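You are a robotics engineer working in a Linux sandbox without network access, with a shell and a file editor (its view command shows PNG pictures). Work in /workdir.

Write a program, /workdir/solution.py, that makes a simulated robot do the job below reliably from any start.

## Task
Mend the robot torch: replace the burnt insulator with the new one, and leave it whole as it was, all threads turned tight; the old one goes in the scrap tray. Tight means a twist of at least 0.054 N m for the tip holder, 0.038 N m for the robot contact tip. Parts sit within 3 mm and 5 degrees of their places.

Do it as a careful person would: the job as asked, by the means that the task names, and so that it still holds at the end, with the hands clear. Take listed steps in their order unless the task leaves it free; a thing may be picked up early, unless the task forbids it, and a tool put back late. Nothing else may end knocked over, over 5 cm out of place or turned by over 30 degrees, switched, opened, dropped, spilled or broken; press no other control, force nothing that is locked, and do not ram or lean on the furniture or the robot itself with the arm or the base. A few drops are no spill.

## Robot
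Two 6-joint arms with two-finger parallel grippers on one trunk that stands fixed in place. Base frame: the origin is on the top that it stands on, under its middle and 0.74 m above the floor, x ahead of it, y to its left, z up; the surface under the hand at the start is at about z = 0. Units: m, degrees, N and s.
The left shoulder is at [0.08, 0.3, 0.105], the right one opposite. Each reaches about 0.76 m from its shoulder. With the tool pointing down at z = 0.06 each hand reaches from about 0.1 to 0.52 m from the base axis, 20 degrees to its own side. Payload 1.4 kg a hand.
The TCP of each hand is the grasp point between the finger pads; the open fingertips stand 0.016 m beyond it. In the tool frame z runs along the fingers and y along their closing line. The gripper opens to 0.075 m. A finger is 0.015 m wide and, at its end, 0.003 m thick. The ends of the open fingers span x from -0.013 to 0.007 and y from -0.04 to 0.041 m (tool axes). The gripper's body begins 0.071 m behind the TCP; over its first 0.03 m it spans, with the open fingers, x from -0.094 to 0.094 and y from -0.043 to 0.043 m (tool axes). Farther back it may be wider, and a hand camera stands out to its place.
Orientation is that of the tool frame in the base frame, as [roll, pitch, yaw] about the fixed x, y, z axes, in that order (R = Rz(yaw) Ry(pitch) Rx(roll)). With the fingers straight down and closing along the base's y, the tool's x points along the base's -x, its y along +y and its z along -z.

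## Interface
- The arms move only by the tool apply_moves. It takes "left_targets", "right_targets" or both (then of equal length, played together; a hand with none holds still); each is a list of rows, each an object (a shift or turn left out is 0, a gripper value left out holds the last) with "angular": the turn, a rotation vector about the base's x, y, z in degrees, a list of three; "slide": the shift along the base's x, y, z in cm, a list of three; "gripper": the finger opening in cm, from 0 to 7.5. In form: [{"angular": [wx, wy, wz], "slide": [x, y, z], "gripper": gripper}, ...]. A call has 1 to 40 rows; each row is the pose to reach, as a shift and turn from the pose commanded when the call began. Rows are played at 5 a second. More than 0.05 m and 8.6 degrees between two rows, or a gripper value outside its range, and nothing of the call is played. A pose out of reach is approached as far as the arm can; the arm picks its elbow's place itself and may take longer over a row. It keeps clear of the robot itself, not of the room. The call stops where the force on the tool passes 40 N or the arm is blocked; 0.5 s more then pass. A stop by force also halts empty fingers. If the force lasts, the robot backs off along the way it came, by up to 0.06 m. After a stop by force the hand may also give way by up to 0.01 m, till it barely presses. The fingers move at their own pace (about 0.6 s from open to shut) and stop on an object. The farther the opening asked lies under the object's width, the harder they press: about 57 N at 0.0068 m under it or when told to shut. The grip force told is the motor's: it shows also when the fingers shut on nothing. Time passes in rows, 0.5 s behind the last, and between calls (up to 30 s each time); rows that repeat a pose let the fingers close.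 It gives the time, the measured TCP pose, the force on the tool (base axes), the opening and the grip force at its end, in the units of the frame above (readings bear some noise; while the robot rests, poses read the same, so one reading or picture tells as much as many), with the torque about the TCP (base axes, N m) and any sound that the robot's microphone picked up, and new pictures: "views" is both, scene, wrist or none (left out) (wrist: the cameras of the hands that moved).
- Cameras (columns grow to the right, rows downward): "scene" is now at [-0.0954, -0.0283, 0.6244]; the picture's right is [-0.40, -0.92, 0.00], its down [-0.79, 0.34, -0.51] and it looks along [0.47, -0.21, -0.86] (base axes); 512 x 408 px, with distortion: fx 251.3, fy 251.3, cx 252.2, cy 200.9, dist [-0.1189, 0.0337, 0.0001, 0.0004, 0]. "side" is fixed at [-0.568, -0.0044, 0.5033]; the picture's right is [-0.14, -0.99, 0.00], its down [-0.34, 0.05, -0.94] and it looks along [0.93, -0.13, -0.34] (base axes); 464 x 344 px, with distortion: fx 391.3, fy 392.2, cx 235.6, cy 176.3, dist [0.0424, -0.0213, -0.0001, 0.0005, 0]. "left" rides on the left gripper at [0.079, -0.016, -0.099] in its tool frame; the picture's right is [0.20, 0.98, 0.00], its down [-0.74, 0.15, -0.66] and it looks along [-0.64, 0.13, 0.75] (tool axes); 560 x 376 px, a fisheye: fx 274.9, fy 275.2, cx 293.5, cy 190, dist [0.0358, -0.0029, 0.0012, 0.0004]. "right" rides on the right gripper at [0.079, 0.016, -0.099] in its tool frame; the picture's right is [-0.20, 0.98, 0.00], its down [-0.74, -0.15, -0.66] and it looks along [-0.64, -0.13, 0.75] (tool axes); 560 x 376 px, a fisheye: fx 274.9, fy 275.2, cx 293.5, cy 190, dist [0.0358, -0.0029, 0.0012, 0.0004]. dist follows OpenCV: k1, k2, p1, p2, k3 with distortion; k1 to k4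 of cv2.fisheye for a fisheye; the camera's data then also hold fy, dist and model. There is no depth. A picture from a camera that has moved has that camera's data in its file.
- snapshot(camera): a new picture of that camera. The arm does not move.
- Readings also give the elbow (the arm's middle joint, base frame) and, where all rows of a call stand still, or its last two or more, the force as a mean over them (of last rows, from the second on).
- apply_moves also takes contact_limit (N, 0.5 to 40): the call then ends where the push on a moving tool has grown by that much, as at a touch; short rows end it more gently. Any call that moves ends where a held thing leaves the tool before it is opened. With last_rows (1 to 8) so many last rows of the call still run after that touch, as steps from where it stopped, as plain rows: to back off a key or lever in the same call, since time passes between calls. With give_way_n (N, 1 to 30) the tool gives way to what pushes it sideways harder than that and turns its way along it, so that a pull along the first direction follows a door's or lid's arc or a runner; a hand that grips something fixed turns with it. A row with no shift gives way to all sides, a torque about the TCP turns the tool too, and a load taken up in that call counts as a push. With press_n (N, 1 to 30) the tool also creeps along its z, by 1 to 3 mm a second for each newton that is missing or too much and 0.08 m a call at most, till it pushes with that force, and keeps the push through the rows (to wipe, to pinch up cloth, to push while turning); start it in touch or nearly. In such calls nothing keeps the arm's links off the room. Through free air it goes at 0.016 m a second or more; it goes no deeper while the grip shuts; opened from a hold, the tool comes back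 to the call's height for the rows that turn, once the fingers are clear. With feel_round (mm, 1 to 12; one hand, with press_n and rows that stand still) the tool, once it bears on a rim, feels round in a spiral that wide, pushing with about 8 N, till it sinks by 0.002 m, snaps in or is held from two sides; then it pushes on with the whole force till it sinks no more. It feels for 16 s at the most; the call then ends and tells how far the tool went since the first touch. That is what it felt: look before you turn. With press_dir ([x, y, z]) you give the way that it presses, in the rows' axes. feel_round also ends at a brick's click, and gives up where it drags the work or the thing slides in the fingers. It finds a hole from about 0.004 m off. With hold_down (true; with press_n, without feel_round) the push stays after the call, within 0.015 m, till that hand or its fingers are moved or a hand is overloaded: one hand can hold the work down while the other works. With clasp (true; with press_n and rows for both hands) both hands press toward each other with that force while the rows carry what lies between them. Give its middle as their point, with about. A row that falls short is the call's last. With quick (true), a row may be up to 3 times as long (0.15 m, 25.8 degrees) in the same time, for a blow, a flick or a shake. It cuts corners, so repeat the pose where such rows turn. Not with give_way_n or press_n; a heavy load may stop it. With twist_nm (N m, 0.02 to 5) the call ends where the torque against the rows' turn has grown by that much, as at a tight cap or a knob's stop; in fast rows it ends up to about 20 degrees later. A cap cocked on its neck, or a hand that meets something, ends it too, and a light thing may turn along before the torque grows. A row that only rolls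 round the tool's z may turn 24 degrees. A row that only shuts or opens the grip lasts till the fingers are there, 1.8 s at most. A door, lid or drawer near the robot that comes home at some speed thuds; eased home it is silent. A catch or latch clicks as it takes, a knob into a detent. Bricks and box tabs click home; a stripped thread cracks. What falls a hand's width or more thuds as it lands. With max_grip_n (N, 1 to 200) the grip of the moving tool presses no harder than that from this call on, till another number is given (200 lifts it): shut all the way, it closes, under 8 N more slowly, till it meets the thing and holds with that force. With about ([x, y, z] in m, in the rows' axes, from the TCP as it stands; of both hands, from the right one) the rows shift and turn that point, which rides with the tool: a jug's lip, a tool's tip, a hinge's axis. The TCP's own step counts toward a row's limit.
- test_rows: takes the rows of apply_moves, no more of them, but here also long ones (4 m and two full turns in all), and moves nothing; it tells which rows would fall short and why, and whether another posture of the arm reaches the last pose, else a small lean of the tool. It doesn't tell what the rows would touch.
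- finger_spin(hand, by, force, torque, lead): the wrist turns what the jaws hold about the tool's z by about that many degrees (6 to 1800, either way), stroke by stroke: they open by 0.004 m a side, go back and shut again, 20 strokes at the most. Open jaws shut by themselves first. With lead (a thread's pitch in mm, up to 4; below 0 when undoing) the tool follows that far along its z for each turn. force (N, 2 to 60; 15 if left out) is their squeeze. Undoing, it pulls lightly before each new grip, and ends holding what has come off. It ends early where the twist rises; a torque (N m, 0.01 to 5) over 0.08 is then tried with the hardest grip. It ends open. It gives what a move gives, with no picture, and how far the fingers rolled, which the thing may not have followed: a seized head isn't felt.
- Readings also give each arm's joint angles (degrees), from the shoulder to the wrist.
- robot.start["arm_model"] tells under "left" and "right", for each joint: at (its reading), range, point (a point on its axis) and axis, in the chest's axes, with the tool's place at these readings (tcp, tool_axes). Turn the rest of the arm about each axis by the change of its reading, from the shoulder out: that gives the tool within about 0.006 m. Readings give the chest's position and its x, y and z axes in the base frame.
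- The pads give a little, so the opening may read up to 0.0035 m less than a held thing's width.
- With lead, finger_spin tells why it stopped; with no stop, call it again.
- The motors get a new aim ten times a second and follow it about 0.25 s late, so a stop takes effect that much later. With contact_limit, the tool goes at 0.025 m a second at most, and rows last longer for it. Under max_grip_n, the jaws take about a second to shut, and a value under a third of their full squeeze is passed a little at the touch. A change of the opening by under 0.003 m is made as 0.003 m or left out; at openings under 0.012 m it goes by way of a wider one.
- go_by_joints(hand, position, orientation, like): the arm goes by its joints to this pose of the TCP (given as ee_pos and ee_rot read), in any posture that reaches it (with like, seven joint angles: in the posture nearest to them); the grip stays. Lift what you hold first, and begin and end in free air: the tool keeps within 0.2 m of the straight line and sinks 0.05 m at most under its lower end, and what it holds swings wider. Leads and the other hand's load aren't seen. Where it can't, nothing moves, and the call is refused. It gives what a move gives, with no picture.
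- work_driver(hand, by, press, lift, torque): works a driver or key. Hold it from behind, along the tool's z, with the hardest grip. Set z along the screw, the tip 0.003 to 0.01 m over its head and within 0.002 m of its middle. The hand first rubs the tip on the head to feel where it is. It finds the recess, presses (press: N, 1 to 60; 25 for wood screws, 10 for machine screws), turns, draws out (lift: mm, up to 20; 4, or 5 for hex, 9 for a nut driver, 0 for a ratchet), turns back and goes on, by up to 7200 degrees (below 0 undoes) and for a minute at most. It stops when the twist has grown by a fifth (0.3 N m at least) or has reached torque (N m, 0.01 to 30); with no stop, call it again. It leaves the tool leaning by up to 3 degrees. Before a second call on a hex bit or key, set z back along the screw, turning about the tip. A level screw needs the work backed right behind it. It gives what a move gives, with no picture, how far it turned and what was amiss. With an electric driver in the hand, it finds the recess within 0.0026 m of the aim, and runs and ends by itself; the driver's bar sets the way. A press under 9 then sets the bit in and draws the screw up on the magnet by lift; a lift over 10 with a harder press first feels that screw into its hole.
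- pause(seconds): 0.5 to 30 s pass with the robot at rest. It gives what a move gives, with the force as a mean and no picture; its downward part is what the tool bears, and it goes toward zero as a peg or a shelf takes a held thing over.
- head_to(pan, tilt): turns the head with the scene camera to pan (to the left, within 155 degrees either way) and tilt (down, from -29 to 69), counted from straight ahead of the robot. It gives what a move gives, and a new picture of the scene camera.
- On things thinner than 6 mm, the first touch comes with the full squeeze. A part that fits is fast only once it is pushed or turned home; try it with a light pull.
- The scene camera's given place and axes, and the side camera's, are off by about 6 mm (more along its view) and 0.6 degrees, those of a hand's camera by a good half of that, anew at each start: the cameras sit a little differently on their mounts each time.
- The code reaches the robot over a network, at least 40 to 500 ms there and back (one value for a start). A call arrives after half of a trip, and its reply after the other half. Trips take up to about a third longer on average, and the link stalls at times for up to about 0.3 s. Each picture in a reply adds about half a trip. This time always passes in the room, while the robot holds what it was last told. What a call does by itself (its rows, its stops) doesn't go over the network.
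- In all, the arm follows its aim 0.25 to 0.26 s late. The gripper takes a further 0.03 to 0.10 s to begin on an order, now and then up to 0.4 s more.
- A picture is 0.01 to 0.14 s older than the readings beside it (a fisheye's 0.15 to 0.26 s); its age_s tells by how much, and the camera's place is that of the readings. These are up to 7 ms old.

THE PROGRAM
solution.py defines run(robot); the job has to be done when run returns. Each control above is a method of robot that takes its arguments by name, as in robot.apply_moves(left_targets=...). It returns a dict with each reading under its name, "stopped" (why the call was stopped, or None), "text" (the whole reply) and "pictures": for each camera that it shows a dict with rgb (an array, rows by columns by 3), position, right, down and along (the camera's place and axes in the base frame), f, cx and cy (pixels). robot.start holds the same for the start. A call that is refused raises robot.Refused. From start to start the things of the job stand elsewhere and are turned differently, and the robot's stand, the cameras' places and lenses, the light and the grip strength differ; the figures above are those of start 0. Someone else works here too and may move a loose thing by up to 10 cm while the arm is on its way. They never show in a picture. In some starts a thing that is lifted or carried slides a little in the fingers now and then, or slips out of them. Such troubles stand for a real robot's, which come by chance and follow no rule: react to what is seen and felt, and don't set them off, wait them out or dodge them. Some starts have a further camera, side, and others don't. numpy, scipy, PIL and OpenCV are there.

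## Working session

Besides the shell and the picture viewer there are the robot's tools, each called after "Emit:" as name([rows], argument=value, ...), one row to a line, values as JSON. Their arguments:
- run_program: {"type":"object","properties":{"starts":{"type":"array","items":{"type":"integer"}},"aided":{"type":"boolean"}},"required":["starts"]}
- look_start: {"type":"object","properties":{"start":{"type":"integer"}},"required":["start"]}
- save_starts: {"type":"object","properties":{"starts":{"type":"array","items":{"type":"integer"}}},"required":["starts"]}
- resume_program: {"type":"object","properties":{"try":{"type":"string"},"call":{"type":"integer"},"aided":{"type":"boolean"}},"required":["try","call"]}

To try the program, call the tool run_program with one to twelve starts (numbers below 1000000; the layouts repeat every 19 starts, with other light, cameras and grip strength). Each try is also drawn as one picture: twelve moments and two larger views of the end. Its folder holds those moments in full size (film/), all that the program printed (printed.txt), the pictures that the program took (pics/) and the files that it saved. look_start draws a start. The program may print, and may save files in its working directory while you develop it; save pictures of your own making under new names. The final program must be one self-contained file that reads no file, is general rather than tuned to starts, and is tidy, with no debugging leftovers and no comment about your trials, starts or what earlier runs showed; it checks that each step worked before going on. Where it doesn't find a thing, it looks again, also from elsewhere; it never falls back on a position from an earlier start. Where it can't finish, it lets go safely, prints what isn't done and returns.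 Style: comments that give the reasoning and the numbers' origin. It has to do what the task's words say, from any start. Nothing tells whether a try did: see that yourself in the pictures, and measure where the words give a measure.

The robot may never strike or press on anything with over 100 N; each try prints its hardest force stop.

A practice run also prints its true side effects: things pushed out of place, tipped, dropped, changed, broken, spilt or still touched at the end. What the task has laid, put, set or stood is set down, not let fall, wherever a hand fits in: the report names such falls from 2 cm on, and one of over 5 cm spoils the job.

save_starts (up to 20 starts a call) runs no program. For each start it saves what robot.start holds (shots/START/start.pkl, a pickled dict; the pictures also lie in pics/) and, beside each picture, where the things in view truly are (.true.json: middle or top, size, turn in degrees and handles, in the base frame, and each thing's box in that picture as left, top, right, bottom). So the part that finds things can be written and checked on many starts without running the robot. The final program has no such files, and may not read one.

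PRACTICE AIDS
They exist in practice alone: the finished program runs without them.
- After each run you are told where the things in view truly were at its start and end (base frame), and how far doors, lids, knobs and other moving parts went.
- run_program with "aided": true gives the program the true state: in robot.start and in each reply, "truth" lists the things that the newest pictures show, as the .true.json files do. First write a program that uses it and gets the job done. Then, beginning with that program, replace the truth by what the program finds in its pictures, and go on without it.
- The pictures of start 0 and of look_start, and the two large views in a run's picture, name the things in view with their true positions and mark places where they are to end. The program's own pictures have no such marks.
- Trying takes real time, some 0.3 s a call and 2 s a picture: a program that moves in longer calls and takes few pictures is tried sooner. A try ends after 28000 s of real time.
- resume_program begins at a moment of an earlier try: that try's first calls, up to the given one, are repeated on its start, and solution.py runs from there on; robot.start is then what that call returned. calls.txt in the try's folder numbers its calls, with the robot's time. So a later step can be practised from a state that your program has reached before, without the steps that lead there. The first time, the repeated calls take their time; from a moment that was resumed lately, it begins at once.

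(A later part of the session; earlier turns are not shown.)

```bash
cd /workdir && sed -n 262,545p src/g_job.py
```

```text
        # The two views tell the height to about 2 mm; where it is that near the expected one, that is the better guess.
        above = foot[2] - floor if axis[2] > 0.95 else foot[2] + axis[2] * part.lying_pinch - part.across / 2
        if above < 4 * MM:
            ray = views[-1].p - foot - axis * part.band.mean()
            foot = foot - ray * above / ray[2]
        return share, foot, axis, views

    def search(self, part, middle, floor):
        """The best find of a part: round the place of its middle, or else anywhere on the table.

        Of a true part, 0.6 to 0.95 of the outline is found. The torch's pale steel passes for the
        diffuser with up to 0.7, so there the search goes on for a better find.
        """
        finds, tried = [], []
        # A fall, or someone's hand, takes a part no farther than 0.1 m as a rule.
        for views, reach in ((self.look_around(middle), 0.16), (self.look_around(), 1.0)):
            leads = (p for view in views for p in self.leads(view, part, middle) if beside(p, middle) < reach)
            for point in itertools.chain([middle], leads):
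                if sum(beside(point, other) < 0.03 for other in tried) < 2 and len(tried) < 24:
                    tried.append(point)
                    finds.append(self.inspect(part, point, floor))
                    if finds[-1][0] > (0.75 if part is DIFFUSER else 0.6):
                        return finds[-1]
            best = max(finds, key=lambda find: find[0])
            if best[0] > 0.55:
                return best
        raise Trouble(f"the {part.name} was not found")

    def locate(self, part):
        """Find a loose part, standing, lying or leaning. Returns close pictures of it."""
        last = self.feet[part]
        if beside(last, self.torch) < 0.03:
            # Lost over the torch, it may have dropped onto it.
            z = self.height_on_torch(part, self.look_at(at_height(self.torch, part.seat + part.height + 0.01), 0.045))
            if z is not None:
                self.note(part, at_height(self.torch, z))
                return []
        _, foot, axis, views = self.search(part, last + self.axes[part] * part.band.mean(), last[2] * self.stands(part))
        self.note(part, foot, axis)
        self.room.add_views(views, part)
        return views

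    def height_on_torch(self, part, view):
        """The height of a part's foot on the torch's axis, as a picture shows it; None if it isn't there."""
        if view is None:
            return None
        foot = best_place(view, part, at_height(self.torch, part.seat), np.arange(-3, 24, 0.5)[:, None] * MM * UP)[1]
        foot, _, share = refit([view], part, foot, UP, (0.4, 0.4, 3))
        return foot[2] if share > 0.35 else None

    def sits(self, part, rest):
        """Whether a part on the torch is down to its rest; in doubt, a second look from aside decides.

        Pictures of well seated parts read from 1 mm low to 2.7 mm high; a nozzle short of its catch is 5 mm high.
        """
        z = self.height_on_torch(part, self.look())
        if z is None or z > rest + 3.3 * MM:
            z = self.height_on_torch(part, self.look_at(at_height(self.torch, rest + part.height), 0.035, 45, ("torch",)))
        if z is None:
            self.note(part, self.torch)
            raise Astray(f"the {part.name} is not on the torch")
        self.note(part, at_height(self.torch, z if z > rest + 3.3 * MM else rest))
        return z <= rest + 3.3 * MM

    # ------------------------------------------------------------ taking

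    def check_grip(self):
        told = "left the tool" in (self.hand.reply["stopped"] or "")
        if self.hold is not None and (told or self.hand.width < 0.4 * self.hold.part.across):
            part, below = self.hold.part, at_height(self.held_foot(), 0.0)
            self.hold = None
            self.note(part, below)
            raise Astray(f"the {part.name} left the fingers")

    def check_hold(self):
        """Look at the part in the fingers. If it has slid, all that was planned for it is void. Returns the picture."""
        view, before = self.look(), self.hold
        self.check_grip()
        self.hold = before.as_seen(view)
        if self.hold is not before:
            raise Astray(f"the {before.part.name} has slid in the fingers")
        return view

    def held_foot(self):
        p, R = self.hand.pose()
        return p + R @ self.hold.foot

    def delivers(self, hold):
        """Whether the arm, with this hold, reaches high enough over the torch or far enough over the tray."""
        goal = at_height(self.torch, hold.part.over + 0.012)
        if hold.part is BURNT:
            goal = at_height(self.tray + 0.02 * heading(self.outward(self.tray)), 0.055)
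        return self.hand.reaches(*hold.pose(goal, self.outward(goal)))

    def standing_grasp(self, part, to_carry):
        """The tool's pose on an upright part: clear of its neighbours and, if it can be, fit to deliver the part."""
        foot, options = self.feet[part], []
        ignore = ("torch",) if self.on_torch(part) else (part, DIFFUSER) if part is HOLDER else (part,)
        rise = part.over + 0.008 - foot[2] if self.on_torch(part) and to_carry else 0.02
        for lean in (6, 10, 14, 18, 24, 31, 38, -5, -15, -23, -31):
            hold = Hold.planned(part, lean)
            merit, yaw = self.best_yaw(hold, foot, rise, ignore)
            # A hold that can't deliver costs a detour by a free place, which is still better than a tight squeeze.
            detour = 0.017 * (to_carry and not self.delivers(hold))
            options.append((merit - 1e-4 * abs(lean) - detour, hold.pose(foot, yaw)))
        return max(options, key=lambda option: option[0])

    def lying_grasp(self, part, foot, axis):
        """(merit, pose, foot, axis): the tool across a lying part, leant so that the wrist can then stand the part up.

        The merit is above 0 if it can. A ring stands on either end, so foot and axis may come back reversed.
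        """
        ends = [(foot, axis)] + [(foot + axis * part.height, -axis)] * int(part.height < 2 * part.radius)
        options = [(-np.inf, None, foot, axis)]
        for about, lean in itertools.product((0, 180), range(-35, 36, 5)):
            R = tool_axes(bearing(axis) + about, lean)
            # The fingertips reach past the axis, but stay 1 mm above the ground.
            past = min(4 * MM, part.across / 2 - MM - Hold.CORNER * abs(np.sin(np.radians(lean))))
            p = foot + axis * part.lying_pinch - past * UP - R @ Hold.PINCH
            if self.hand.reaches(np.array([p, p + 0.025 * UP]), R):
                room = self.elbow_room(p, R, part, (part,), 0.009)
                for end, along in ends:
                    hold = Hold(part, R.T @ (end - p), R.T @ along)
                    # Holds that lean back can be set down at fewer places.
                    cost = 0.0065 if hold.tilt > 45 else 5e-5 * hold.tilt + 0.001 * (hold.lean < 0)
                    options.append((room - 0.003 - cost - 1e-5 * abs(hold.lean), (p, R), end, along))
        return max(options, key=lambda option: option[0])

    def reach_for(self, part, views=(), to_carry=True):
        """Bring the open fingers round a part. A last picture from just above it, with `views`, sets the aim."""
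        hand = self.hand
        if self.stands(part):
            merit, pose = self.standing_grasp(part, to_carry)
        else:
            merit, pose, *lie = self.lying_grasp(part, self.feet[part], self.axes[part])
            self.note(part, *lie)
        if merit == -np.inf:
            raise Trouble(f"the {part.name} is out of the arm's reach")
        (p, R), foot, axis = pose, self.feet[part], self.axes[part]
        opening = part.across + self.SPREAD
        if part is not NOZZLE and self.clearance(p, R, opening, (part,)) < min(self.clearance(p, R, opening, (part, NOZZLE)), 0):
            self.move_nozzle()
            raise Astray(f"the nozzle stood too close to the {part.name}")
        self.travel(p + 0.015 * UP, R, opening)
        if views:
            view = self.look()
            if self.stands(part):
                sightings = [(v, sight([v], part, foot, 4 * MM)) for v in (*views, view)]
                there = sightings[-1][1] is not None
                new = intersect([s for s in sightings if s[1] is not None], foot[2]) if there else foot, UP
            else:
                guess = best_place(view, part, foot, square_of_shifts(4 * MM, 0.7 * MM), axis)[1]
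                *new, share = refit([view], part, guess, axis, (2, 2, 0.6), 2)
                there = share > 0.35
            if not there:
                raise Astray(f"the {part.name} has been moved")
            self.note(part, *new)
            p = p + new[0] - foot + (new[1] - axis) * part.lying_pinch
        if hand.move(p, R, 0.005, contact_limit=10) and hand.pose()[0][2] > p[2] + 3 * MM:
            self.step_back(0.015)
            raise Astray(f"the fingers met something on their way to the {part.name}")
        hand.settle(p, R, Hold.PINCH, 0.7 * MM)

    def close_on(self, part):
        """Shut the fingers on a part, and work out its place in them from where the arm has come to rest."""
        hand = self.hand
        hand.grip(0.0, part.squeeze)
        if not -3.5 * MM < hand.width - part.across < 2 * MM:
            bare_neck = part is DIFFUSER and self.on_torch(part) and abs(hand.width - HOLDER.across) < 2 * MM
            hand.grip(max(hand.width, part.across) + self.SPREAD)
            if bare_neck:
                # The diffuser can come away inside the nozzle. It then stands under that, on the table.
                self.note(DIFFUSER, self.feet[NOZZLE])
                self.move_nozzle()
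            raise Astray(f"the fingers did not close on the {part.name}")
        p, R = hand.pose()
        # The fingers centre the part between them.
        foot, axis = R.T @ (self.feet[part] - p) * [1, 0, 1], unit(R.T @ self.axes[part] * [1, 0, 1])
        self.hold = Hold(part, foot, axis, self.stands(part))
        self.note(part, None)

    def bring(self, foot, yaw, step=0.004, **options):
        """Move the held part's foot to a point. Returns how far above it the foot has stayed."""
        R = self.hand.leant(*self.hold.pose(foot, yaw))
        self.hand.move(foot - R @ self.hold.foot, R, step, **options)
        self.check_grip()
        return self.held_foot()[2] - foot[2]

    def take(self, part, views):
        """Grip a part and lift it clear of what it rests on."""
        if part is HOLDER and self.screwed:
            self.unscrew()
        self.reach_for(part, views)
        foot, on_torch, yaw = self.feet[part], self.on_torch(part), self.hand.yaw()
        self.close_on(part)
        if on_torch:
            # The arm is about 1 N/mm stiff. The nozzle's catch lets go at 17 N; all else is loose, or held by 2 N.
            pull = 0.035 if part is NOZZLE else 0.01
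            if self.bring(foot + pull * UP, yaw, free=False) < -0.6 * pull:
                self.bring(foot, yaw, free=False)
                self.let_go(foot)
                self.screwed |= part is HOLDER
                raise Astray(f"the {part.name} did not come off")
            self.bring(at_height(foot, max(part.over + 0.007, foot[2] + pull)), yaw, 0.007, free=False)
        else:
            self.step_back(0.022)
        self.check_hold()

    # ------------------------------------------------------------ leaving

    def let_go(self, foot):
        hold, self.hold = self.hold, None
        self.hand.grip(hold.part.across + self.SPREAD)
        self.note(hold.part, foot, UP if hold.tilt < 45 else self.hand.pose()[1] @ hold.axis)

    def stand_down(self, spot, yaw):
        """Lower the held part till it bears on something (the arm stays behind its aim), and let go of it."""
        rest = spot + self.hold.lift
        self.bring(rest + 5 * MM * UP, yaw, 0.005)
        self.check_hold()
        for depth in np.arange(2, 21, 3) * MM:
            if self.bring(rest - depth * UP, yaw, 0.002, free=False) > 1.5 * MM:
                break
        self.let_go(at_height(self.held_foot(), spot[2] if self.hold.tilt < 45 else rest[2]))

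    def free_spot(self):
        """A bare place and a yaw to stand the held part, near the torch but out of the way of all later moves."""
        hold, base = self.hold, self.hand.chain.foot
        grid = np.array([base + r * heading(self.outward(self.torch) + a)
                         for r in np.arange(0.17, 0.4, 0.012) for a in np.arange(-75, 76, 3)])
        grid = grid[beside(grid, self.shunned) > 0.05]
        others = [self.tray, self.torch, *self.shunned] + [f for part, f in self.feet.items() if not self.on_torch(part)]
        # The hand reaches 0.11 m out from what it holds; 5 cm of bare table is room for the fingers.
        bare = self.room.gaps(grid)
        merit = np.minimum(beside(grid, others), 0.135) + 2 * np.minimum(bare, 0.05) - 0.1 * beside(grid, self.torch)
        if not hold.sound:
            merit -= 0.5 * beside(grid, self.held_foot())  # a doubtful hold is not carried far
        tried, best = [np.zeros(3)], (0.002, None)
        for k in np.argsort(-merit):
            if bare[k] > 0.03 and beside(grid[k], tried) > 0.02:
                tried.append(grid[k])
                room, yaw = self.best_yaw(hold, grid[k] + hold.lift, 0.04, ())
                if hold.part is DIFFUSER:
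                    room = min(room, self.best_yaw(Hold.planned(HOLDER, 6), grid[k] + self.NEST * UP, 0.03, ())[0])
                if hold.tilt > 45 and room > best[0]:
                    axis = unit(hold.pose(grid[k], yaw)[1] @ hold.axis * [1, 1, 0])
                    if self.lying_grasp(hold.part, grid[k] + hold.lift, axis)[0] < 0:
                        room = min(room, 0.0021)
                best = max(best, (room, (grid[k], yaw)), key=lambda option: option[0])
                if room > 0.008:
                    break
        if best[1] is None:
            raise Trouble(f"there is no free place for the {hold.part.name}")
        return best[1]

    def park(self):
        """Stand the held part on the table."""
        part = self.hold.part
        spot, yaw = self.free_spot()
        self.travel(*self.hold.pose(spot + self.hold.lift + 0.035 * UP, yaw))
        self.room.add_views([self.check_hold()])
        if self.room.gaps(spot[None])[0] < 0.022:
            raise Astray(f"the place for the {part.name} is taken")
        self.stand_down(spot, yaw)
        self.check_standing(part, 0.0)

    def check_standing(self, part, z):
        self.step_back(0.025)
        foot = sight([self.look()], part, at_height(self.feet[part], z), 8 * MM)
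        if foot is None:
            raise Astray(f"the {part.name} is not standing")
        self.note(part, at_height(foot, z))

    def insert(self, axis, mouth, rest, yaw):
        """Feed the held part over or into an edge at height `mouth`, and press it down to `rest` with a few newtons.

        Where it lands on the edge, it is lifted and tried again, at places that spiral out like a
        sunflower's seeds. The soft arm gives outward as it presses, so they start 0.8 mm inward.
        """
        for attempt in range(16):
            spot = axis - 0.8 * MM * heading(yaw) + 0.65 * MM * np.sqrt(attempt) * heading(yaw + 42.5 + 137.5 * attempt)
            above = at_height(spot, mouth + 3 * MM)
            self.bring(above, yaw, 0.005, free=not attempt)
            if attempt % 3 == 1:
```

```bash
cd /workdir && cat src/a_geom.py src/b_hand.py
```

```text
import copy
import itertools

import cv2
import numpy as np
from scipy.ndimage import binary_erosion, distance_transform_edt, gaussian_filter1d, map_coordinates
from scipy.spatial import cKDTree
from scipy.spatial.transform import Rotation

MM = 0.001
UP = np.array([0.0, 0.0, 1.0])


class Trouble(Exception):
    """A step did not work out; the message says which."""


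class Astray(Trouble):
    """A part is not where it should be, in the fingers or on its place. The step can be tried again."""


# ---------------------------------------------------------------- geometry

def turn(degrees):
    """Rotation matrices of rotation vectors in degrees."""
    return Rotation.from_rotvec(np.array(degrees, float), degrees=True).as_matrix()


def turn_of(matrix):
    return Rotation.from_matrix(matrix).as_rotvec(degrees=True)


def unit(v):
    v = np.asarray(v, float)
    return v / (np.linalg.norm(v, axis=-1, keepdims=True) + 1e-12)


def norm(v):
    return float(np.linalg.norm(v))


def heading(degrees):
    return np.array([np.cos(np.radians(degrees)), np.sin(np.radians(degrees)), 0.0])


def bearing(v):
    return float(np.degrees(np.arctan2(v[1], v[0])))


def angle_between(a, b):
    return float(np.degrees(np.arccos(np.clip(unit(a) @ unit(b), -1, 1))))


def wrap(degrees):
    return (degrees + 180.0) % 360.0 - 180.0


def at_height(point, z):
    return np.array([point[0], point[1], z])


def tool_axes(yaw, lean=0.0, toward=None):
    """Fingers down, the camera looking along `yaw`; then leant so the tips point out along `toward`."""
    toward = yaw if toward is None else toward
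    return turn(heading(toward - 90) * lean) @ turn(UP * yaw) @ np.diag([-1.0, 1.0, -1.0])


class Chain:
    """An arm's nominal kinematics over its six real joints (the model's third one is a dummy)."""

    JOINTS = [0, 1, 3, 4, 5, 6]

    def __init__(self, start, side):
        model = start["arm_model"][side]
        chest, axes = np.array(start["chest position"]), np.array(start["chest axes"]).T
        self.home = np.array(model["at"])[self.JOINTS]
        self.low, self.high = np.array(model["range"])[self.JOINTS].T
        self.points = chest + np.array(model["point"])[self.JOINTS] @ axes.T
        self.axes = unit(np.array(model["axis"])[self.JOINTS] @ axes.T)
        self.tcp = chest + axes @ model["tcp"]
        self.tool = Rotation.from_matrix(axes @ np.array(model["tool_axes"]).T).as_matrix()
        self.shift(np.eye(3), np.zeros(3))

    def shift(self, R, t):
        """Turn and shift the whole arm."""
        self.points, self.axes = self.points @ R.T + t, self.axes @ R.T
        self.tcp, self.tool = R @ self.tcp + t, R @ self.tool
        self.foot = at_height(self.points[0], 0.0)
        self._cross = np.array([np.cross(np.eye(3), a) for a in self.axes])

    def frames(self, q):
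        """TCP, tool axes, and a point and the axis of each joint, for rows of joint angles."""
        a = np.radians(np.atleast_2d(q) - self.home)[:, :, None, None]
        steps = np.eye(3) + np.sin(a) * self._cross + (1 - np.cos(a)) * (self._cross @ self._cross)
        R, t = np.tile(np.eye(3), (len(a), 1, 1)), np.zeros((len(a), 3))
        points, axes = [], []
        for k in range(6):
            points.append(R @ self.points[k] + t)
            axes.append(R @ self.axes[k])
            R = R @ steps[:, k]
            t = points[-1] - R @ self.points[k]
        return R @ self.tcp + t, R @ self.tool, np.stack(points, 1), np.stack(axes, 1)

    def pose(self, q):
        p, R, _, _ = self.frames(q)
        return (p[0], R[0]) if np.ndim(q) == 1 else (p, R)

    def jacobian(self, q):
        """Shift (m) and turn (rad) of the tool per degree of each joint."""
        p, R, points, axes = self.frames(q)
        J = np.concatenate([np.cross(axes, p[:, None] - points), axes], 2).transpose(0, 2, 1)
        return p, R, np.radians(J)

    def solve(self, p, R, seed=None):
        """Joint angles for rows of poses (Newton's method); NaN where there is no solution."""
        p = np.atleast_2d(p)
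        R = np.broadcast_to(R, (len(p), 3, 3))
        if seed is None:
            # The elbow-up posture, swung toward the target and rolled like it.
            q = np.tile([0.0, 5.0, 100.0, 60.0, 90.0, 0.0], (len(p), 1))
            out = p - self.foot
            swing = np.degrees(np.arctan2(out[:, 1], out[:, 0]))
            yaw = np.degrees(np.arctan2(-R[:, 0, 1], R[:, 1, 1]))
            q[:, 0] = swing * np.sign(self.axes[0, 2])
            q[:, 5] = wrap(yaw - swing) * -np.sign(self.axes[5] @ self.tool[:, 2])
        else:
            q = np.array(np.broadcast_to(seed, (len(p), 6)), float)
        for _ in range(25):
            now_p, now_R, J = self.jacobian(q)
            miss = np.c_[p - now_p, np.radians(turn_of(R @ now_R.transpose(0, 2, 1)))]
            solved = np.abs(miss).max(1) < 1e-6
            if solved.all():
                break
            Jt = J.transpose(0, 2, 1)
            step = np.linalg.solve(Jt @ J + 1e-10 * np.eye(6), Jt @ miss[:, :, None])[:, :, 0]
            q += step * np.minimum(1, 20 / (np.abs(step).max(1, keepdims=True) + 1e-9))
        q[~solved] = np.nan
        return q


class View:
    """One picture with its lens and its camera's pose (columns of R: right, down, along)."""

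    def __init__(self, picture):
        self.rgb = np.asarray(picture["rgb"])
        self.focal = np.array([picture["f"], picture.get("fy", picture["f"])], float)
        self.centre = np.array([picture["cx"], picture["cy"]], float)
        self.dist = np.r_[picture.get("dist", []), np.zeros(5)][:5]
        self.fisheye = picture.get("model") == "fisheye"
        self.hidden = self.carried = np.zeros(self.rgb.shape[:2], bool)  # where the hand and its load are in the way
        self.p = np.array(picture["position"], float)
        self.R = Rotation.from_matrix(np.array([picture[k] for k in ("right", "down", "along")]).T).as_matrix()

    def _spread(self, angle):
        s, k = angle * angle, self.dist
        return 1 + s * (k[0] + s * (k[1] + s * (k[2] + s * k[3])))

    def _bend(self, xy):
        k1, k2, p1, p2, k3 = self.dist
        x, y = xy[..., 0], xy[..., 1]
        s = x * x + y * y
        radial = 1 + s * (k1 + s * (k2 + s * k3))
        return np.stack([x * radial + 2 * p1 * x * y + p2 * (s + 2 * x * x),
                         y * radial + 2 * p2 * x * y + p1 * (s + 2 * y * y)], -1)

    def lens(self, local):
        """Pixels of points given in the camera's axes."""
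        if self.fisheye:
            r = np.hypot(local[..., 0], local[..., 1]) + 1e-12
            angle = np.arctan2(r, local[..., 2])
            return self.centre + self.focal * local[..., :2] * (angle * self._spread(angle) / r)[..., None]
        return self.centre + self.focal * self._bend(local[..., :2] / np.maximum(local[..., 2:], 1e-3))

    def pixels(self, points):
        return self.lens((np.asarray(points, float) - self.p) @ self.R)

    def local_rays(self, pixels):
        seen = (np.asarray(pixels, float) - self.centre) / self.focal
        if self.fisheye:
            r = np.linalg.norm(seen, axis=-1, keepdims=True) + 1e-12
            angle = r
            for _ in range(8):
                angle = r / self._spread(angle)
            return np.concatenate([seen * np.sin(angle) / r, np.cos(angle)], -1)
        xy = seen
        for _ in range(20):
            xy = xy + seen - self._bend(xy)
        return unit(np.concatenate([xy, np.ones_like(xy[..., :1])], -1))

    def rays(self, pixels):
        return self.local_rays(pixels) @ self.R.T

    def on_plane(self, pixels, z):
        """Where the rays of these pixels meet the level z."""
        rays = self.rays(pixels)
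        return self.p + rays * (z - self.p[2]) / np.minimum(rays[..., 2:], -1e-3)

    def shows(self, pixels, margin=3):
        """Inside the picture and, in a fisheye, inside its image circle (about 290 px across from the middle)."""
        h, w = self.rgb.shape[:2]
        u, v = pixels[..., 0], pixels[..., 1]
        inside = (u >= margin) & (v >= margin) & (u < w - margin) & (v < h - margin)
        if self.fisheye:
            inside &= np.linalg.norm((pixels - self.centre) / self.focal, axis=-1) < 1.05
        return inside


def sample(image, pixels):
    """Bilinear values of a float image at an array of pixels; colour images give a last axis."""
    where = [pixels[..., 1], pixels[..., 0]]
    if image.ndim == 2:
        return map_coordinates(image, where, order=1, mode="nearest")
    return np.stack([map_coordinates(image[..., c], where, order=1, mode="nearest")
                     for c in range(image.shape[2])], -1)


def peak(values, offsets):
    """Place (refined by a parabola) and height of each row's maximum."""
    k = np.clip(values.argmax(1), 1, len(offsets) - 2)
    a, b, c = (values[np.arange(len(k)), k + d] for d in (-1, 0, 1))
    shift = np.clip(0.5 * (a - c) / np.minimum(a - 2 * b + c, -1e-9), -1, 1)
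    return offsets[k] + shift * (offsets[1] - offsets[0]), b


def slopes(function, x, step):
    """Value and Jacobian of a vector function by forward differences."""
    value = function(x)
    return value, np.stack([(function(x + step * e) - value) / step for e in np.eye(len(x))], -1)


# ---------------------------------------------------------------- the arm

class Hand:
    """One arm, moved in terms of its true (calibrated) pose.

    The joints rest about half a degree behind their aim, on the side that they came from, so the
    aim is led by that much in each joint's direction of travel and brought back at the end. What
    they still miss by (a load, an error in the gravity balance) is learnt from move to move.
    """

    FRICTION = np.array([0.40, 0.52, 0.52, 0.42, 0.42, 0.42])  # degrees of lag, from joint readings
    PLAY = 0.12  # degrees by which the first joint's link trails its motor, from pictures
    MARGIN = 1.5  # degrees kept from the joints' ends, room for the lead
    # The camera's nominal place and axes (right, down, along) on the left gripper; the right is mirrored.
    CAMERA_AT = np.array([79.0, -16.4, -99.4]) * MM
    CAMERA_AXES = np.array([[0.2029, 0.9792, 0.0], [-0.7386, 0.1530, -0.6566], [-0.6430, 0.1332, 0.7542]]).T

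    def __init__(self, robot, side):
        self.robot, self.side = robot, side
        self.motors = Chain(robot.start, side)  # as the robot reckons
        self.chain = Chain(robot.start, side)  # as it stands in the room
        self.offset = np.zeros(6)  # true joint angles less the motors' readings
        self.mount = np.zeros(6)  # the camera's error on the gripper: mm and degrees
        self.sag = np.zeros(6)
        self.slack = 0.0  # where the first joint stands in its play, -1 to 1
        self.motor = None
        self._read(robot.start)
        self.aim = self.motor

    def _read(self, reply):
        """Take the readings. Pose and joints are each rounded, so both go into the motor angles."""
        get = lambda name: np.array(reply[f"{self.side}_{name}"], float)
        q = get("joint angles")[Chain.JOINTS]
        p, R, J = (a[0] for a in self.motors.jacobian(q))
        read_R = Rotation.from_euler("xyz", get("ee_rot"), degrees=True).as_matrix()
        weight = np.r_[[1 / (0.08 * MM)] * 3, [1 / np.radians(0.04)] * 3]
        miss = np.r_[get("ee_pos") - p, np.radians(turn_of(read_R @ R.T))] * weight
        A = J * weight[:, None]
        q = q + np.linalg.solve(A.T @ A + np.eye(6) / 0.04 ** 2, A.T @ miss)
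        if self.motor is not None:
            self.slack = float(np.clip(self.slack + (q[0] - self.motor[0]) / self.PLAY, -1, 1))
        self.motor = q
        self.q = q - np.eye(6)[0] * self.PLAY * self.slack
        self.force, self.torque = get("contact_force"), get("torque")
        self.width = float(get("grip_width"))
        self.reply = reply

    def pose(self, q=None):
        return self.chain.pose((self.q if q is None else q) + self.offset)

    def yaw(self):
        return bearing(self.pose()[1][:, 1]) - 90

    def joints_for(self, p, R, margin=MARGIN):
        """Joint angles for rows of true poses; NaN for those out of reach."""
        q = self.chain.solve(p, R) - self.offset
        with np.errstate(invalid="ignore"):
            q[~((q > self.chain.low + margin) & (q < self.chain.high - margin)).all(1)] = np.nan
        return q

    def reaches(self, p, R):
        return bool(np.isfinite(self.joints_for(p, R)).all())

    def leant(self, p, R):
        """R, leant outward as far as the arm needs to reach p (a steep hand reaches neither high nor far).

        Where that doesn't help, the hand gives up its own lean first.
        """
        leans = turn(np.arange(0, 45, 3.0)[:, None] * heading(bearing(p - self.chain.foot) - 90))
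        Rs = np.vstack([leans @ R, leans @ tool_axes(bearing(R[:, 1]) - 90)])
        reached = np.isfinite(self.joints_for(np.tile(p, (len(Rs), 1)), Rs)[:, 0])
        return Rs[reached.argmax()]

    def camera(self, mount=None):
        """The camera's place and axes in the tool frame."""
        mount = self.mount if mount is None else mount
        flip = np.array([1.0, 1.0 if self.side == "left" else -1.0, 1.0])
        axes = Rotation.from_matrix(flip[:, None] * self.CAMERA_AXES * flip[[1, 0, 2]]).as_matrix()
        return self.CAMERA_AT * flip + mount[:3] * MM, turn(mount[3:]) @ axes

    def send(self, aims, opening=None, **options):
        """Play rows of motor aims. Returns why the robot stopped them, if it did."""
        path = [self.aim]
        for aim in aims:
            (p0, p1), (R0, R1) = self.motors.pose(np.array([path[-1], aim]))
            parts = int(max(norm(p1 - p0) / 0.045, norm(turn_of(R1 @ R0.T)) / 8.3)) + 1  # a row's limits
            path += list(np.linspace(path[-1], aim, parts + 1)[1:])
        p, R = self.motors.pose(np.array(path))
        for first in range(0, len(path) - 1, 40):
            last = min(first + 40, len(path) - 1)
            rows = [{"slide": ((p[k] - p[first]) * 100).tolist(), "angular": turn_of(R[k] @ R[first].T).tolist()}
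                    for k in range(first + 1, last + 1)]
            if opening is not None:
                rows[0]["gripper"] = float(opening * 100)
            reply = self.robot.apply_moves(**{f"{self.side}_targets": rows}, **options)
            self._read(reply)
            stopped = reply["stopped"] or ("out of reach" if "out of reach" in reply["text"] else None)
            if stopped:
                self.aim = self.motor
                return stopped
            self.aim = path[last]
        return None

    def follow(self, path, free=True, **options):
        """Run along rows of joint angles, leading each joint against its friction. `free`: touching nothing."""
        lead, aims = np.zeros(6), []
        for before, q in zip(np.vstack([self.q, path]), path):
            lead = np.clip(lead + (q - before) / 0.07, -1, 1)
            aims.append(q + self.sag + lead * self.FRICTION)
        stopped = self.send(aims + [aims[-1], path[-1] + self.sag], **options)
        if free and not stopped:
            self.sag = np.clip(self.sag + 0.4 * (path[-1] - self.q) * (np.abs(lead) == 1), -1, 1)
        return stopped

    def line(self, p, R, step, start=None):
        """Joint angles along the straight way to a true pose, `step` metres a row; NaN where out of reach."""
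        p0, R0 = self.pose() if start is None else start
        spin = turn_of(R @ R0.T)
        count = int(max(norm(p - p0) / step, norm(spin) / 7.5)) + 1
        f = np.arange(1, count + 1)[:, None] / count
        return self.joints_for(p0 + f * (p - p0), turn(f * spin) @ R0, margin=-1.0)

    def move(self, p, R, step=0.015, **options):
        path = self.line(p, R, step)
        if not np.isfinite(path).all():
            raise Astray("a pose on the way is out of the arm's reach")
        return self.follow(path, **options)

    def settle(self, p, R, point, within=0.5 * MM, tries=6):
        """Nudge the arm till a point of the tool is where this pose puts it. Each nudge scatters by about 0.7 mm."""
        for _ in range(tries):
            now_p, now_R = self.pose()
            miss = now_p - p + (now_R - R) @ point
            if norm(miss[:2]) < within and abs(miss[2]) < 2 * within and norm(turn_of(R @ now_R.T)) < 0.8:
                break
            self.move(p, R)
            within *= 1.1

    def grip(self, opening, force=None):
        options = {} if force is None else {"max_grip_n": force}
        self.send([self.aim], opening, **options)

    def look(self):
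        """A picture from the hand's camera at rest, posed by the calibrated arm."""
        self.send([self.aim], views="wrist")
        pictures = self.reply["pictures"] or self.robot.snapshot(camera=self.side)["pictures"]
        view = View(pictures[self.side])
        view.q, view.width = self.q, self.width
        self.place(view)
        return view

    def place(self, view):
        view.tool_p, view.tool_R = self.pose(view.q)
        at, axes = self.camera()
        view.p, view.R = view.tool_p + view.tool_R @ at, view.tool_R @ axes
        view.hidden = gripper_mask(view, at, axes, 1)
```

```bash
cd /workdir && cat src/d_shape.py src/e_room.py
```

```text
# ---------------------------------------------------------------- round parts in pictures

class Shape:
    """A round part's edges, in mm from its foot: flanks (z0, r0, z1, r1) and rims (z, r, kind).

    Of a top or bottom rim the arc on the part's outline counts, of a seam the near arc, and of a
    bore the whole circle at the end that faces the eye, unless that is seen almost edge on.
    """

    TOP, BOTTOM, SEAM, BORE = range(4)

    def __init__(self, flanks=(), rims=()):
        self.flanks = np.zeros((0, 3))  # height, radius, slope
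        for z0, r0, z1, r1 in flanks:
            f = np.linspace(0, 1, int((z1 - z0) / 2) + 3)[1:-1, None]
            slope = (r1 - r0) / (z1 - z0)
            self.flanks = np.vstack([self.flanks, [z0 * MM, r0 * MM, slope] + f * [z1 - z0, r1 - r0, 0] * MM])
        self.rims = np.array([(z * MM, r * MM, np.radians(a), kind) for z, r, kind in rims
                              for a in (range(0, 360, 15) if kind == self.BORE else range(-70, 71, 14))])

    def edges(self, eye, foot, axis):
        """Points on the edges as seen from `eye`, and the edges' directions there."""
        height = (eye - foot) @ axis
        toward = eye - foot - height * axis
        x = unit(toward)
        y = np.cross(axis, x)
        z, r, slope = np.tile(self.flanks, (2, 1)).T
        # A flank's outline is where its normal stands square to the line of sight.
        graze = np.arccos(np.clip((r - slope * (z - height)) / max(norm(toward), 1e-6), -1, 1))
        edge_on = np.abs(height - self.rims[:, 0] / 2) < 0.4 * norm(toward)
        rim_z, rim_r, rim_angle, kind = self.rims[~(edge_on & (self.rims[:, 3] == self.BORE))].T
        far = kind == np.where(height > rim_z, self.TOP, self.BOTTOM)
        rim_z = np.where((kind == self.BORE) & (height < rim_z / 2), 0.0, rim_z)
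        angle = np.r_[graze * np.repeat([-1, 1], len(self.flanks)), rim_angle + np.pi * far][:, None]
        out, around = np.cos(angle) * x + np.sin(angle) * y, np.cos(angle) * y - np.sin(angle) * x
        points = foot + np.r_[z, rim_z][:, None] * axis + np.r_[r, rim_r][:, None] * out
        return points, np.vstack([axis + slope[:, None] * out[:len(z)], around[len(z):]])

    def outline(self, view, foot, axis):
        """Points on the edges, their pixels, and the edges' normals in the picture."""
        points, along = self.edges(view.p, foot, axis)
        pixels = view.pixels(points)
        along = unit(view.pixels(points + 1e-4 * along) - pixels)
        return points, pixels, np.c_[along[:, 1], -along[:, 0]]


def tones(view):
    """The picture as lightness and two colour differences, scaled so that exposure matters little."""
    if not hasattr(view, "tones"):
        rgb = cv2.GaussianBlur(view.rgb.astype(np.float32), (0, 0), 0.6)
        r, g, b = np.moveaxis(rgb / np.percentile(rgb[::4, ::4].mean(2), 75), 2, 0)
        view.tones = np.dstack([(r + g + b) / 3, r - g, 0.7 * ((r + g) / 2 - b)]).astype(np.float32)
    return view.tones


def gradients(view):
    if not hasattr(view, "gradients"):
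        soft = cv2.GaussianBlur(tones(view), (0, 0), 1.0)
        view.gradients = cv2.Sobel(soft, cv2.CV_32F, 1, 0) / 8, cv2.Sobel(soft, cv2.CV_32F, 0, 1) / 8
    return view.gradients


def unhidden(view, pixels):
    """Which pixels lie in the picture and clear of the hand."""
    u, v = np.clip(np.round(pixels), 0, np.array(view.rgb.shape[1::-1]) - 1).astype(int).T
    return view.shows(pixels) & ~view.hidden[v, u].T


def find_edges(view, pixels, normals, reach):
    """The strongest edge within `reach` of each pixel, along its normal: offsets and strengths."""
    offsets = np.arange(-reach - 2, reach + 2.01, 0.25)
    along = np.c_[-normals[:, 1], normals[:, 0]]
    line = pixels[:, None] + offsets[:, None] * normals[:, None]
    profile = sum(sample(tones(view), line + k * along[:, None]) for k in (-1, 0, 1)) / 3
    rise = np.linalg.norm(4 * gaussian_filter1d(profile, 2, axis=1, order=1), axis=2)[:, 8:-8]
    shift, strength = peak(rise, offsets[8:-8])
    return shift, np.where(np.abs(shift) < reach - 0.2, strength, 0.0)


def search_shape(views, shape, foot, shifts, axis=UP):
    """How well the pictures' edges agree with the shape at each of the shifted places."""
    total, count = np.zeros(len(shifts)), np.zeros(len(shifts))
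    for view in views:
        gx, gy = gradients(view)
        points, _, normals = shape.outline(view, foot, axis)
        nx, ny = normals.T[:, :, None]
        pixels = view.pixels(points + shifts[:, None])
        seen = unhidden(view, pixels)
        u, v = np.moveaxis(np.where(seen[..., None], np.round(pixels), 0).astype(int), 2, 0)
        across = np.linalg.norm(gx[v, u] * nx + gy[v, u] * ny, axis=2)
        lengthwise = np.linalg.norm(gy[v, u] * nx - gx[v, u] * ny, axis=2)
        total += (np.clip(across - lengthwise, -0.02, 0.05) * seen).sum(1)
        count += seen.sum(1)
    return total / (count + 20) / 0.05


def fit_shape(views, shape, foot, axis, pivot, shift, tilt):
    """Fit a shape to the pictures' edges, from a pose that is known to about `shift` and `tilt`.

    `shift` is in mm along x, y and z, at the height `pivot` on the axis; `tilt` is in degrees.
    Returns foot, axis, and the share of the visible outline that was found on an edge.
    """
    spread, x = np.array([*shift, tilt, tilt, tilt], float), np.zeros(6)

    def placed():
        new = turn(x[3:]) @ axis
        return foot + x[:3] * MM + (axis - new) * pivot, new

    for reach in (4, 3, 2, 2, 1.5):
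        H, g, found, shown = np.diag(spread ** -2), -x / spread ** 2, 0, 0
        for view in views:
            points, pixels, normals = shape.outline(view, *placed())
            offset, strength = find_edges(view, pixels, normals, reach)
            arms = points - foot - x[:3] * MM - axis * pivot
            J = slopes(lambda y: (view.pixels(points + y[:3] * MM + np.cross(np.radians(y[3:]), arms)) * normals).sum(1),
                       np.zeros(6), 1e-3)[1]
            seen = unhidden(view, pixels)
            # Neighbouring samples err alike, so each counts as good to a pixel rather than to a third of one.
            weight = seen * np.clip(strength / 0.05 - 0.3, 0, 1) / (1 + (offset / (reach / 3)) ** 2)
            H += J.T @ (J * weight[:, None])
            g += J.T @ (offset * weight)
            found, shown = found + (seen & (strength > 0.02) & (np.abs(offset) < 1)).sum(), shown + seen.sum()
        x += np.linalg.solve(H, g)
    return *placed(), found / (shown + 5)


# ---------------------------------------------------------------- the things

class Part:
    """A round part of the torch. Lengths are given in mm, from pictures of the parts, and kept in m.

    `band` is the stretch of it that has its colour, `seat` the height of its foot on the whole torch,
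    `mouth` that of the edge that it must pass on its way there and `over` the top of what it goes onto.
    The fingertips hold it `pinch` above its foot, where it is `across` wide, with `squeeze` newtons;
    when it lies, they take it `lying_pinch` from its foot. Let go within `steady` degrees of upright,
    it comes to stand (a little over half the angle at which it tips).
    """

    def __init__(self, name, colour, shape, squeeze, steady, **lengths):
        self.name, self.colour, self.shape, self.squeeze, self.steady = name, colour, shape, squeeze, steady
        for key, length in lengths.items():
            setattr(self, key, np.multiply(length, MM))


def ring_shape(height):
    return Shape([(0, 10, height, 10)], [(height, 10, Shape.TOP), (height, 6.5, Shape.BORE), (0, 10, Shape.BOTTOM)])


INSULATOR = dict(radius=10, height=12, band=(1, 11), seat=70, mouth=82, over=82, pinch=3, lying_pinch=6, across=20)
BURNT = Part("burnt insulator", "dark", ring_shape(12), 25, 35, **INSULATOR)
FRESH = Part("new insulator", "red", ring_shape(12), 25, 35, **INSULATOR)
DIFFUSER = Part("diffuser", "white", ring_shape(18), 25, 28,
                radius=10, height=18, band=(1, 17), seat=94, mouth=134, over=140, pinch=4, lying_pinch=9, across=20)
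NOZZLE = Part("nozzle", "copper",
              Shape([(1, 13.35, 6, 13.35), (11, 14, 20, 14), (25, 13.35, 62, 13.35), (66, 13.35, 94, 10.2)],
                    [(94, 10.2, Shape.TOP), (0, 13.35, Shape.BOTTOM)]), 50, 9,
              radius=14, height=94, band=(8, 80), seat=48, mouth=112, over=140, pinch=35, lying_pinch=58, across=26.7)
# The tip stays in its holder: 9 mm of thread, a hexagon 17 across and 12 high, a neck, and the tip from 40 up.
# It is carried by the neck, where it can slide a long way before it leaves the fingers.
HOLDER = Part("tip holder", "copper",
              Shape([(24, 6.1, 38, 6.1), (41, 6, 59, 6), (61, 5.7, 67, 3.4)],
                    [(67, 3.4, Shape.TOP), (40, 6.05, Shape.SEAM), (9, 9.1, Shape.BOTTOM)]), 45, 5,
              radius=10, height=67, band=(42, 64), seat=73, mouth=82, over=82, pinch=25, lying_pinch=52, across=12.2)
HEXAGON = 17 * MM
TRAY_AREA, TRAY_FLOOR = 0.011, 0.004


def colours(view):
    """Masks of a picture's colours, judged against the grey table top so that the light drops out."""
    if not hasattr(view, "colours"):
        rgb = cv2.GaussianBlur(view.rgb.astype(np.float32), (0, 0), 0.8) + 1
        h, w = rgb.shape[:2]
        grid = np.dstack(np.meshgrid(np.arange(w), np.arange(h)))
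        free = view.shows(grid, 0) & ~view.hidden
        level = np.log(rgb)
        tint = level[..., [0, 2]] - level[..., 1:2]
        spots = view.on_plane(grid[::4, ::4], 0.0)
        table = (free & (np.abs(tint).max(2) < 0.16) & (rgb[..., 1] > 45))[::4, ::4]
        table &= np.linalg.norm(spots - [0.25, 0.0, 0.0], axis=2) < 0.55
        grey = np.median(level[::4, ::4][table], 0) if table.sum() > 20 else np.log([110.0] * 3)
        r, g, b = np.moveaxis(level - grey, 2, 0)
        hue, rich, light = np.degrees(np.arctan2(g - b, r - g)), np.hypot(r - g, g - b), np.exp(g)
        # Measured hues: insulator 11, nozzle and tip 42 to 46, brass 70, tray 78; their richness is 0.65 and more.
        masks = {"red": (np.abs(hue) < 26) & (rich > 0.5) & (r > -1.2),
                 "copper": (hue > 28) & (hue < 57) & (rich > 0.52) & (r > -1.2),
                 "yellow": (hue > 68) & (hue < 95) & (rich > 0.9) & (r > -0.4),
                 "white": (light > 1.15 * cv2.blur(light, (41, 41))) & (light > 0.7) & (rich < 0.35),
                 "pale": (light > 0.62) & (rich < 0.35),
                 "dark": (light < 0.55) & (rich < 0.5) & (r > g),
                 "shade": (light < 0.58) & (rich < 0.3),
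                 "table": (rich < 0.11) & (light > 0.58) & (light < 1.45)}
        view.colours = {name: mask & free for name, mask in masks.items()}
        view.colours["seen"] = free
    return view.colours


def looked_up(view, mask, points):
    """The mask's value at the pixels of points; False outside the picture."""
    pixels = view.pixels(points)
    inside = view.shows(pixels, 1) & ((points - view.p) @ view.R[:, 2] > 0.5 * np.linalg.norm(points - view.p, axis=-1))
    u, v = np.moveaxis(np.where(inside[..., None], np.round(pixels), 0).astype(int), -1, 0)
    return mask[v, u] & inside


def blobs(view, colour, z, area):
    """Patches of a colour with about this area (m2), lying on the table or in the tray: their places at height z.

    The best come first. The ground round them tells the real parts from those printed on the leaflet.
    """
    masks = colours(view)
    _, _, stats, middles = cv2.connectedComponentsWithStats(masks[colour].astype(np.uint8))
    around = np.array([heading(a) * r for a in range(0, 360, 15) for r in np.sqrt(area) + np.array([0.01, 0.025, 0.04])])
    found = []
    for pixels, middle in zip(stats[1:, cv2.CC_STAT_AREA], middles[1:]):
        point = view.on_plane(middle, z)
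        size = pixels * (norm(point - view.p) / view.focal[0]) ** 2 / area
        if 0.15 < size < 3 and norm(point[:2]) < 0.8:
            ring = at_height(point, 0.0) + around
            ground = masks["table"] | (masks["yellow"] & (colour != "yellow"))
            bare = looked_up(view, ground, ring).sum() / (looked_up(view, masks["seen"], ring).sum() + 5)
            if bare > 0.2:
                found.append((min(size, 1 / size) * min(bare, 0.5), point))
    return [point for _, point in sorted(found, key=lambda f: -f[0])]


def square_of_shifts(half, step):
    line = np.arange(-half, half + step / 2, step)
    return np.array([(x, y, 0.0) for x in line for y in line])


def part_blobs(view, part, z):
    """Where a part may have the middle of its colour, if that is at height z."""
    return blobs(view, part.colour, z, 2 * part.radius * max(np.ptp(part.band) * 0.8, 2 * part.radius))


def coloured(view, part, foot, axis=UP):
    """The share of the part's visible middle that has its colour, for one foot or for rows of them."""
    toward = unit(np.cross(axis, np.cross(view.p - np.atleast_2d(foot).mean(0), axis)))
    line = np.linspace(*part.band, 9)[:, None] * axis
    points = foot[..., None, :] + np.vstack([line + turn(axis * a) @ toward * part.across * 0.35 for a in (-30, 30)])
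    masks = colours(view)
    colour = "pale" if part.colour == "white" else part.colour  # white is grey in the hand's shadow
    return looked_up(view, masks[colour], points).sum(-1) / (looked_up(view, masks["seen"], points).sum(-1) + 1)


def best_place(view, part, foot, shifts, axis=UP):
    """(score, foot) of the shifted place where outline and colour agree best with the picture."""
    score = search_shape([view], part.shape, foot, shifts, axis) + 0.5 * coloured(view, part, foot + shifts, axis)
    return score.max(), foot + shifts[score.argmax()]


def refit(views, part, foot, axis, shift, tilt=0.01):
    """fit_shape for a part; where the colour is wrong, none of the outline counts."""
    foot, axis, share = fit_shape(views, part.shape, foot, axis, part.pinch, shift, tilt)
    return foot, axis, share * (np.mean([coloured(view, part, foot, axis) for view in views]) > 0.3)


def sight(views, part, foot, half):
    """The foot of a part that stands upright within `half` of there, at that height; None if it doesn't."""
    shifts = square_of_shifts(half, max(0.7 * MM, half / 20))
    foot = foot + shifts[search_shape(views, part.shape, foot, shifts).argmax()]
    foot, _, share = refit(views, part, foot, UP, (3, 3, 0.6))
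    return foot if share > 0.5 else None


def find_pose(views, part, point, floor):
    """(foot, axis, share of the outline found) of a part whose colour shows at this point in the last view.

    It may stand on the level `floor`, lie on the table in any direction, or lean on something.
    The other views tell how far it is from the camera.
    """
    view, shifts = views[-1], square_of_shifts(0.012 + part.height / 10, 1.3 * MM)

    def guess(axis):
        low_end = part.height * (axis[2] < 0)
        z = axis[2] * (part.band.mean() - low_end) + (floor if axis is UP else part.across / 2 * norm(axis[:2]))
        foot = view.on_plane(view.pixels(point), z) - axis * part.band.mean()
        return *best_place(view, part, foot, shifts, axis), axis

    def fitted(_, foot, axis):
        nearer = np.arange(-12, 30)[:, None] * MM * unit(view.p - foot - axis * part.band.mean())
        foot = foot + nearer[search_shape(views, part.shape, foot, nearer, axis).argmax()]
        return refit(views, part, foot, axis, (3, 3, 3), 0.01 if axis is UP else 5)

    best = fitted(*guess(UP))
    for rises in ((0,), (-30, -15, 15, 30, 50)):
        if best[2] < 0.72:
            # Steps that move the part's ends by about 2 mm.
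            guesses = [guess(turn(heading(a - 90) * rise) @ heading(a))
                       for a in np.arange(0, 360, min(15, 0.3 / part.height)) for rise in rises]
            fits = [fitted(*g) for g in sorted(guesses, key=lambda g: -g[0])[:4 + 2 * len(rises)]]
            # The more poses are tried, the better the best of them fits by chance.
            best = max([best] + [fit for fit in fits if fit[2] > best[2] + 0.02 * len(rises)], key=lambda fit: fit[2])
    return best


def in_tray(view, point):
    """Whether the picture shows the tray's yellow all round a point."""
    circle = point + np.array([0.022 * heading(a) for a in range(0, 360, 20)])
    seen = looked_up(view, colours(view)["seen"] & ~view.carried, circle)
    return looked_up(view, colours(view)["yellow"], circle)[seen].sum() > 0.7 * seen.sum()


def intersect(sightings, z):
    """The foot that best suits (view, foot) pairs and a height known to 0.7 mm.

    The first joint's play shifts each view by about 0.8 mm. The last view is that of the arm as
    it stands, so it counts most.
    """
    H = np.outer(UP, UP) / 0.7 ** 2
    g = H @ UP * z
    for k, (view, foot) in enumerate(sightings):
        ray = unit(foot - view.p)
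        across = (np.eye(3) - np.outer(ray, ray)) / (0.25 if k == len(sightings) - 1 else 0.8) ** 2
        H, g = H + across, g + across @ foot
    return np.linalg.solve(H, g)


def silhouette(view, feet, axis, radius, height):
    """A mask of a cylinder in a picture, or of the hull of several."""
    out = unit(np.cross(axis, [0.3, 0.9, 0.1]))
    circle = turn(np.arange(0, 360, 30.0)[:, None] * axis) @ out * radius
    points = np.vstack([foot + axis * z + circle for foot in np.atleast_2d(feet) for z in (0, height)])
    mask = np.zeros(view.rgb.shape[:2], np.uint8)
    if ((points - view.p) @ view.R[:, 2]).min() > 0.01:
        cv2.fillConvexPoly(mask, cv2.convexHull(np.round(view.pixels(points)).astype(np.int32)), 1)
    return mask > 0


def beside(points, feet):
    """Each point's level distance from the nearest of one or more feet."""
    return np.min([np.linalg.norm((points - foot)[..., :2], axis=-1) for foot in np.atleast_2d(feet)], 0)


class Room:
    """What the hand must keep clear of: upright posts, points on tall things, and a map of the bare table."""

    CELL = 4 * MM
    CORNER = np.array([-0.2, -0.8])
    LOW = 0.027  # whatever covers the table is taken to be as high as the tray,
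    CLAMP, CLAMP_REACH = 0.05, 0.125  # but near the torch as high as its clamp

    def __init__(self):
        self.cells = np.dstack([*np.meshgrid(np.arange(260.0), np.arange(400.0), indexing="ij"), np.zeros((260, 400))])
        self.cells[..., :2] = self.CORNER + self.cells[..., :2] * self.CELL
        self.bare = np.zeros((260, 400), bool)
        self.posts = {}  # name: (foot, radius, top); a lying part has a row of feet
        self.cloud = None
        self.to_low = self.to_clamp = np.zeros((260, 400))

    def add_points(self, points):
        """Keep the calibration's points that lie on something tall, such as the leaflet. Lone ones are mismatches."""
        points = points[(points[:, 2] > 0.06) & (beside(points, self.posts["torch"][0]) > 0.07)]
        if len(points) > 2:
            points = points[cKDTree(points).query(points, 3)[0][:, 2] < 0.03]
        self.cloud = cKDTree(points) if len(points) else None

    def add_views(self, views, found=None):
        """Where these pictures show the table steeply enough, it is bare if one of them says so.

        What hides behind a post stays as it was known, except round the post of a part just `found`,
        which earlier pictures will have put on the map as clutter.
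        """
        if found is not None:
            self.bare |= beside(self.cells, self.posts[found][0]) < found.radius + 0.012
        seen, bare = np.zeros_like(self.bare), np.zeros_like(self.bare)
        for view in views:
            masks = colours(view)
            grain = np.ones((7, 7) if view.fisheye else (5, 5), np.uint8)
            # Thin grey strips are the torch's steel, not the table.
            table = cv2.morphologyEx(masks["table"].astype(np.uint8), cv2.MORPH_OPEN, grain) > 0
            behind = ~masks["seen"] | view.carried
            for feet, radius, top in self.posts.values():
                behind |= silhouette(view, feet * [1, 1, 0], UP, radius + 4 * MM, top + 4 * MM) & ~table
            # Shadows can't be told from dark things, so they leave the map as it is.
            behind = cv2.dilate((behind | masks["shade"]).astype(np.uint8), grain) > 0
            steep = beside(self.cells, view.p) < 2 * view.p[2]
            seen |= steep & looked_up(view, ~behind, self.cells)
            # The tray's floor is where its yellow shows at both the floor's and the rim's height, 8 mm from its walls.
            inside = np.all([looked_up(view, masks["yellow"], self.cells + z * UP) for z in (0, self.LOW)], 0)
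            bare |= steep & (looked_up(view, table, self.cells) | binary_erosion(inside, np.ones((5, 5))))
        covered = cv2.morphologyEx((seen & ~bare).astype(np.uint8), cv2.MORPH_OPEN, np.ones((2, 2), np.uint8)) > 0
        self.bare = np.where(seen | bare, ~covered, self.bare)
        near = beside(self.cells, self.posts["torch"][0]) < self.CLAMP_REACH
        self.to_low = distance_transform_edt(self.bare) * self.CELL
        self.to_clamp = distance_transform_edt(self.bare | ~near) * self.CELL

    def on_map(self, values, points):
        return sample(values, ((points[..., :2] - self.CORNER) / self.CELL)[..., ::-1])

    def gaps(self, points, ignore=()):
        """Each point's distance from the nearest thing; 0 inside it."""
        above = lambda top: np.maximum(points[..., 2] - top, 0)
        gap = np.minimum(np.hypot(self.on_map(self.to_low, points), above(self.LOW)),
                         np.hypot(self.on_map(self.to_clamp, points), above(self.CLAMP)))
        for name, (feet, radius, top) in self.posts.items():
            if name not in ignore:
                gap = np.minimum(gap, np.hypot(np.maximum(beside(points, feet) - radius, 0), above(top)))
        if self.cloud is not None:
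            gap = np.minimum(gap, np.maximum(self.cloud.query(points, distance_upper_bound=0.1)[0] - 0.02, 0))
        return gap


def hand_points(opening):
    """Points all over the hand, in its frame: fingers that widen to their rail, the body and the camera's bracket."""
    points = []
    for z in (16, 8, 0, -10, -20, -30, -42, -54):
        back, thick = np.interp(z, (-54, -38, 16), (-92, -56, -7)), np.interp(z, (-54, -12, 16), (25, 8, 3))
        points += [(x, side * (opening / MM / 2 + y), z) for x in np.linspace(back, 7, int((7 - back) / 15) + 2)
                   for side in (-1, 1) for y in (0, thick)]
    points += [(x, y, -66) for x in np.linspace(-94, 94, 13) for y in np.linspace(-52, 52, 8)]
    points += [(x, y, z) for x in (-94, -45, 0, 50, 105) for y in (-52, -17, 17, 52) for z in (-95, -130)]
    return np.array(points) * MM
```

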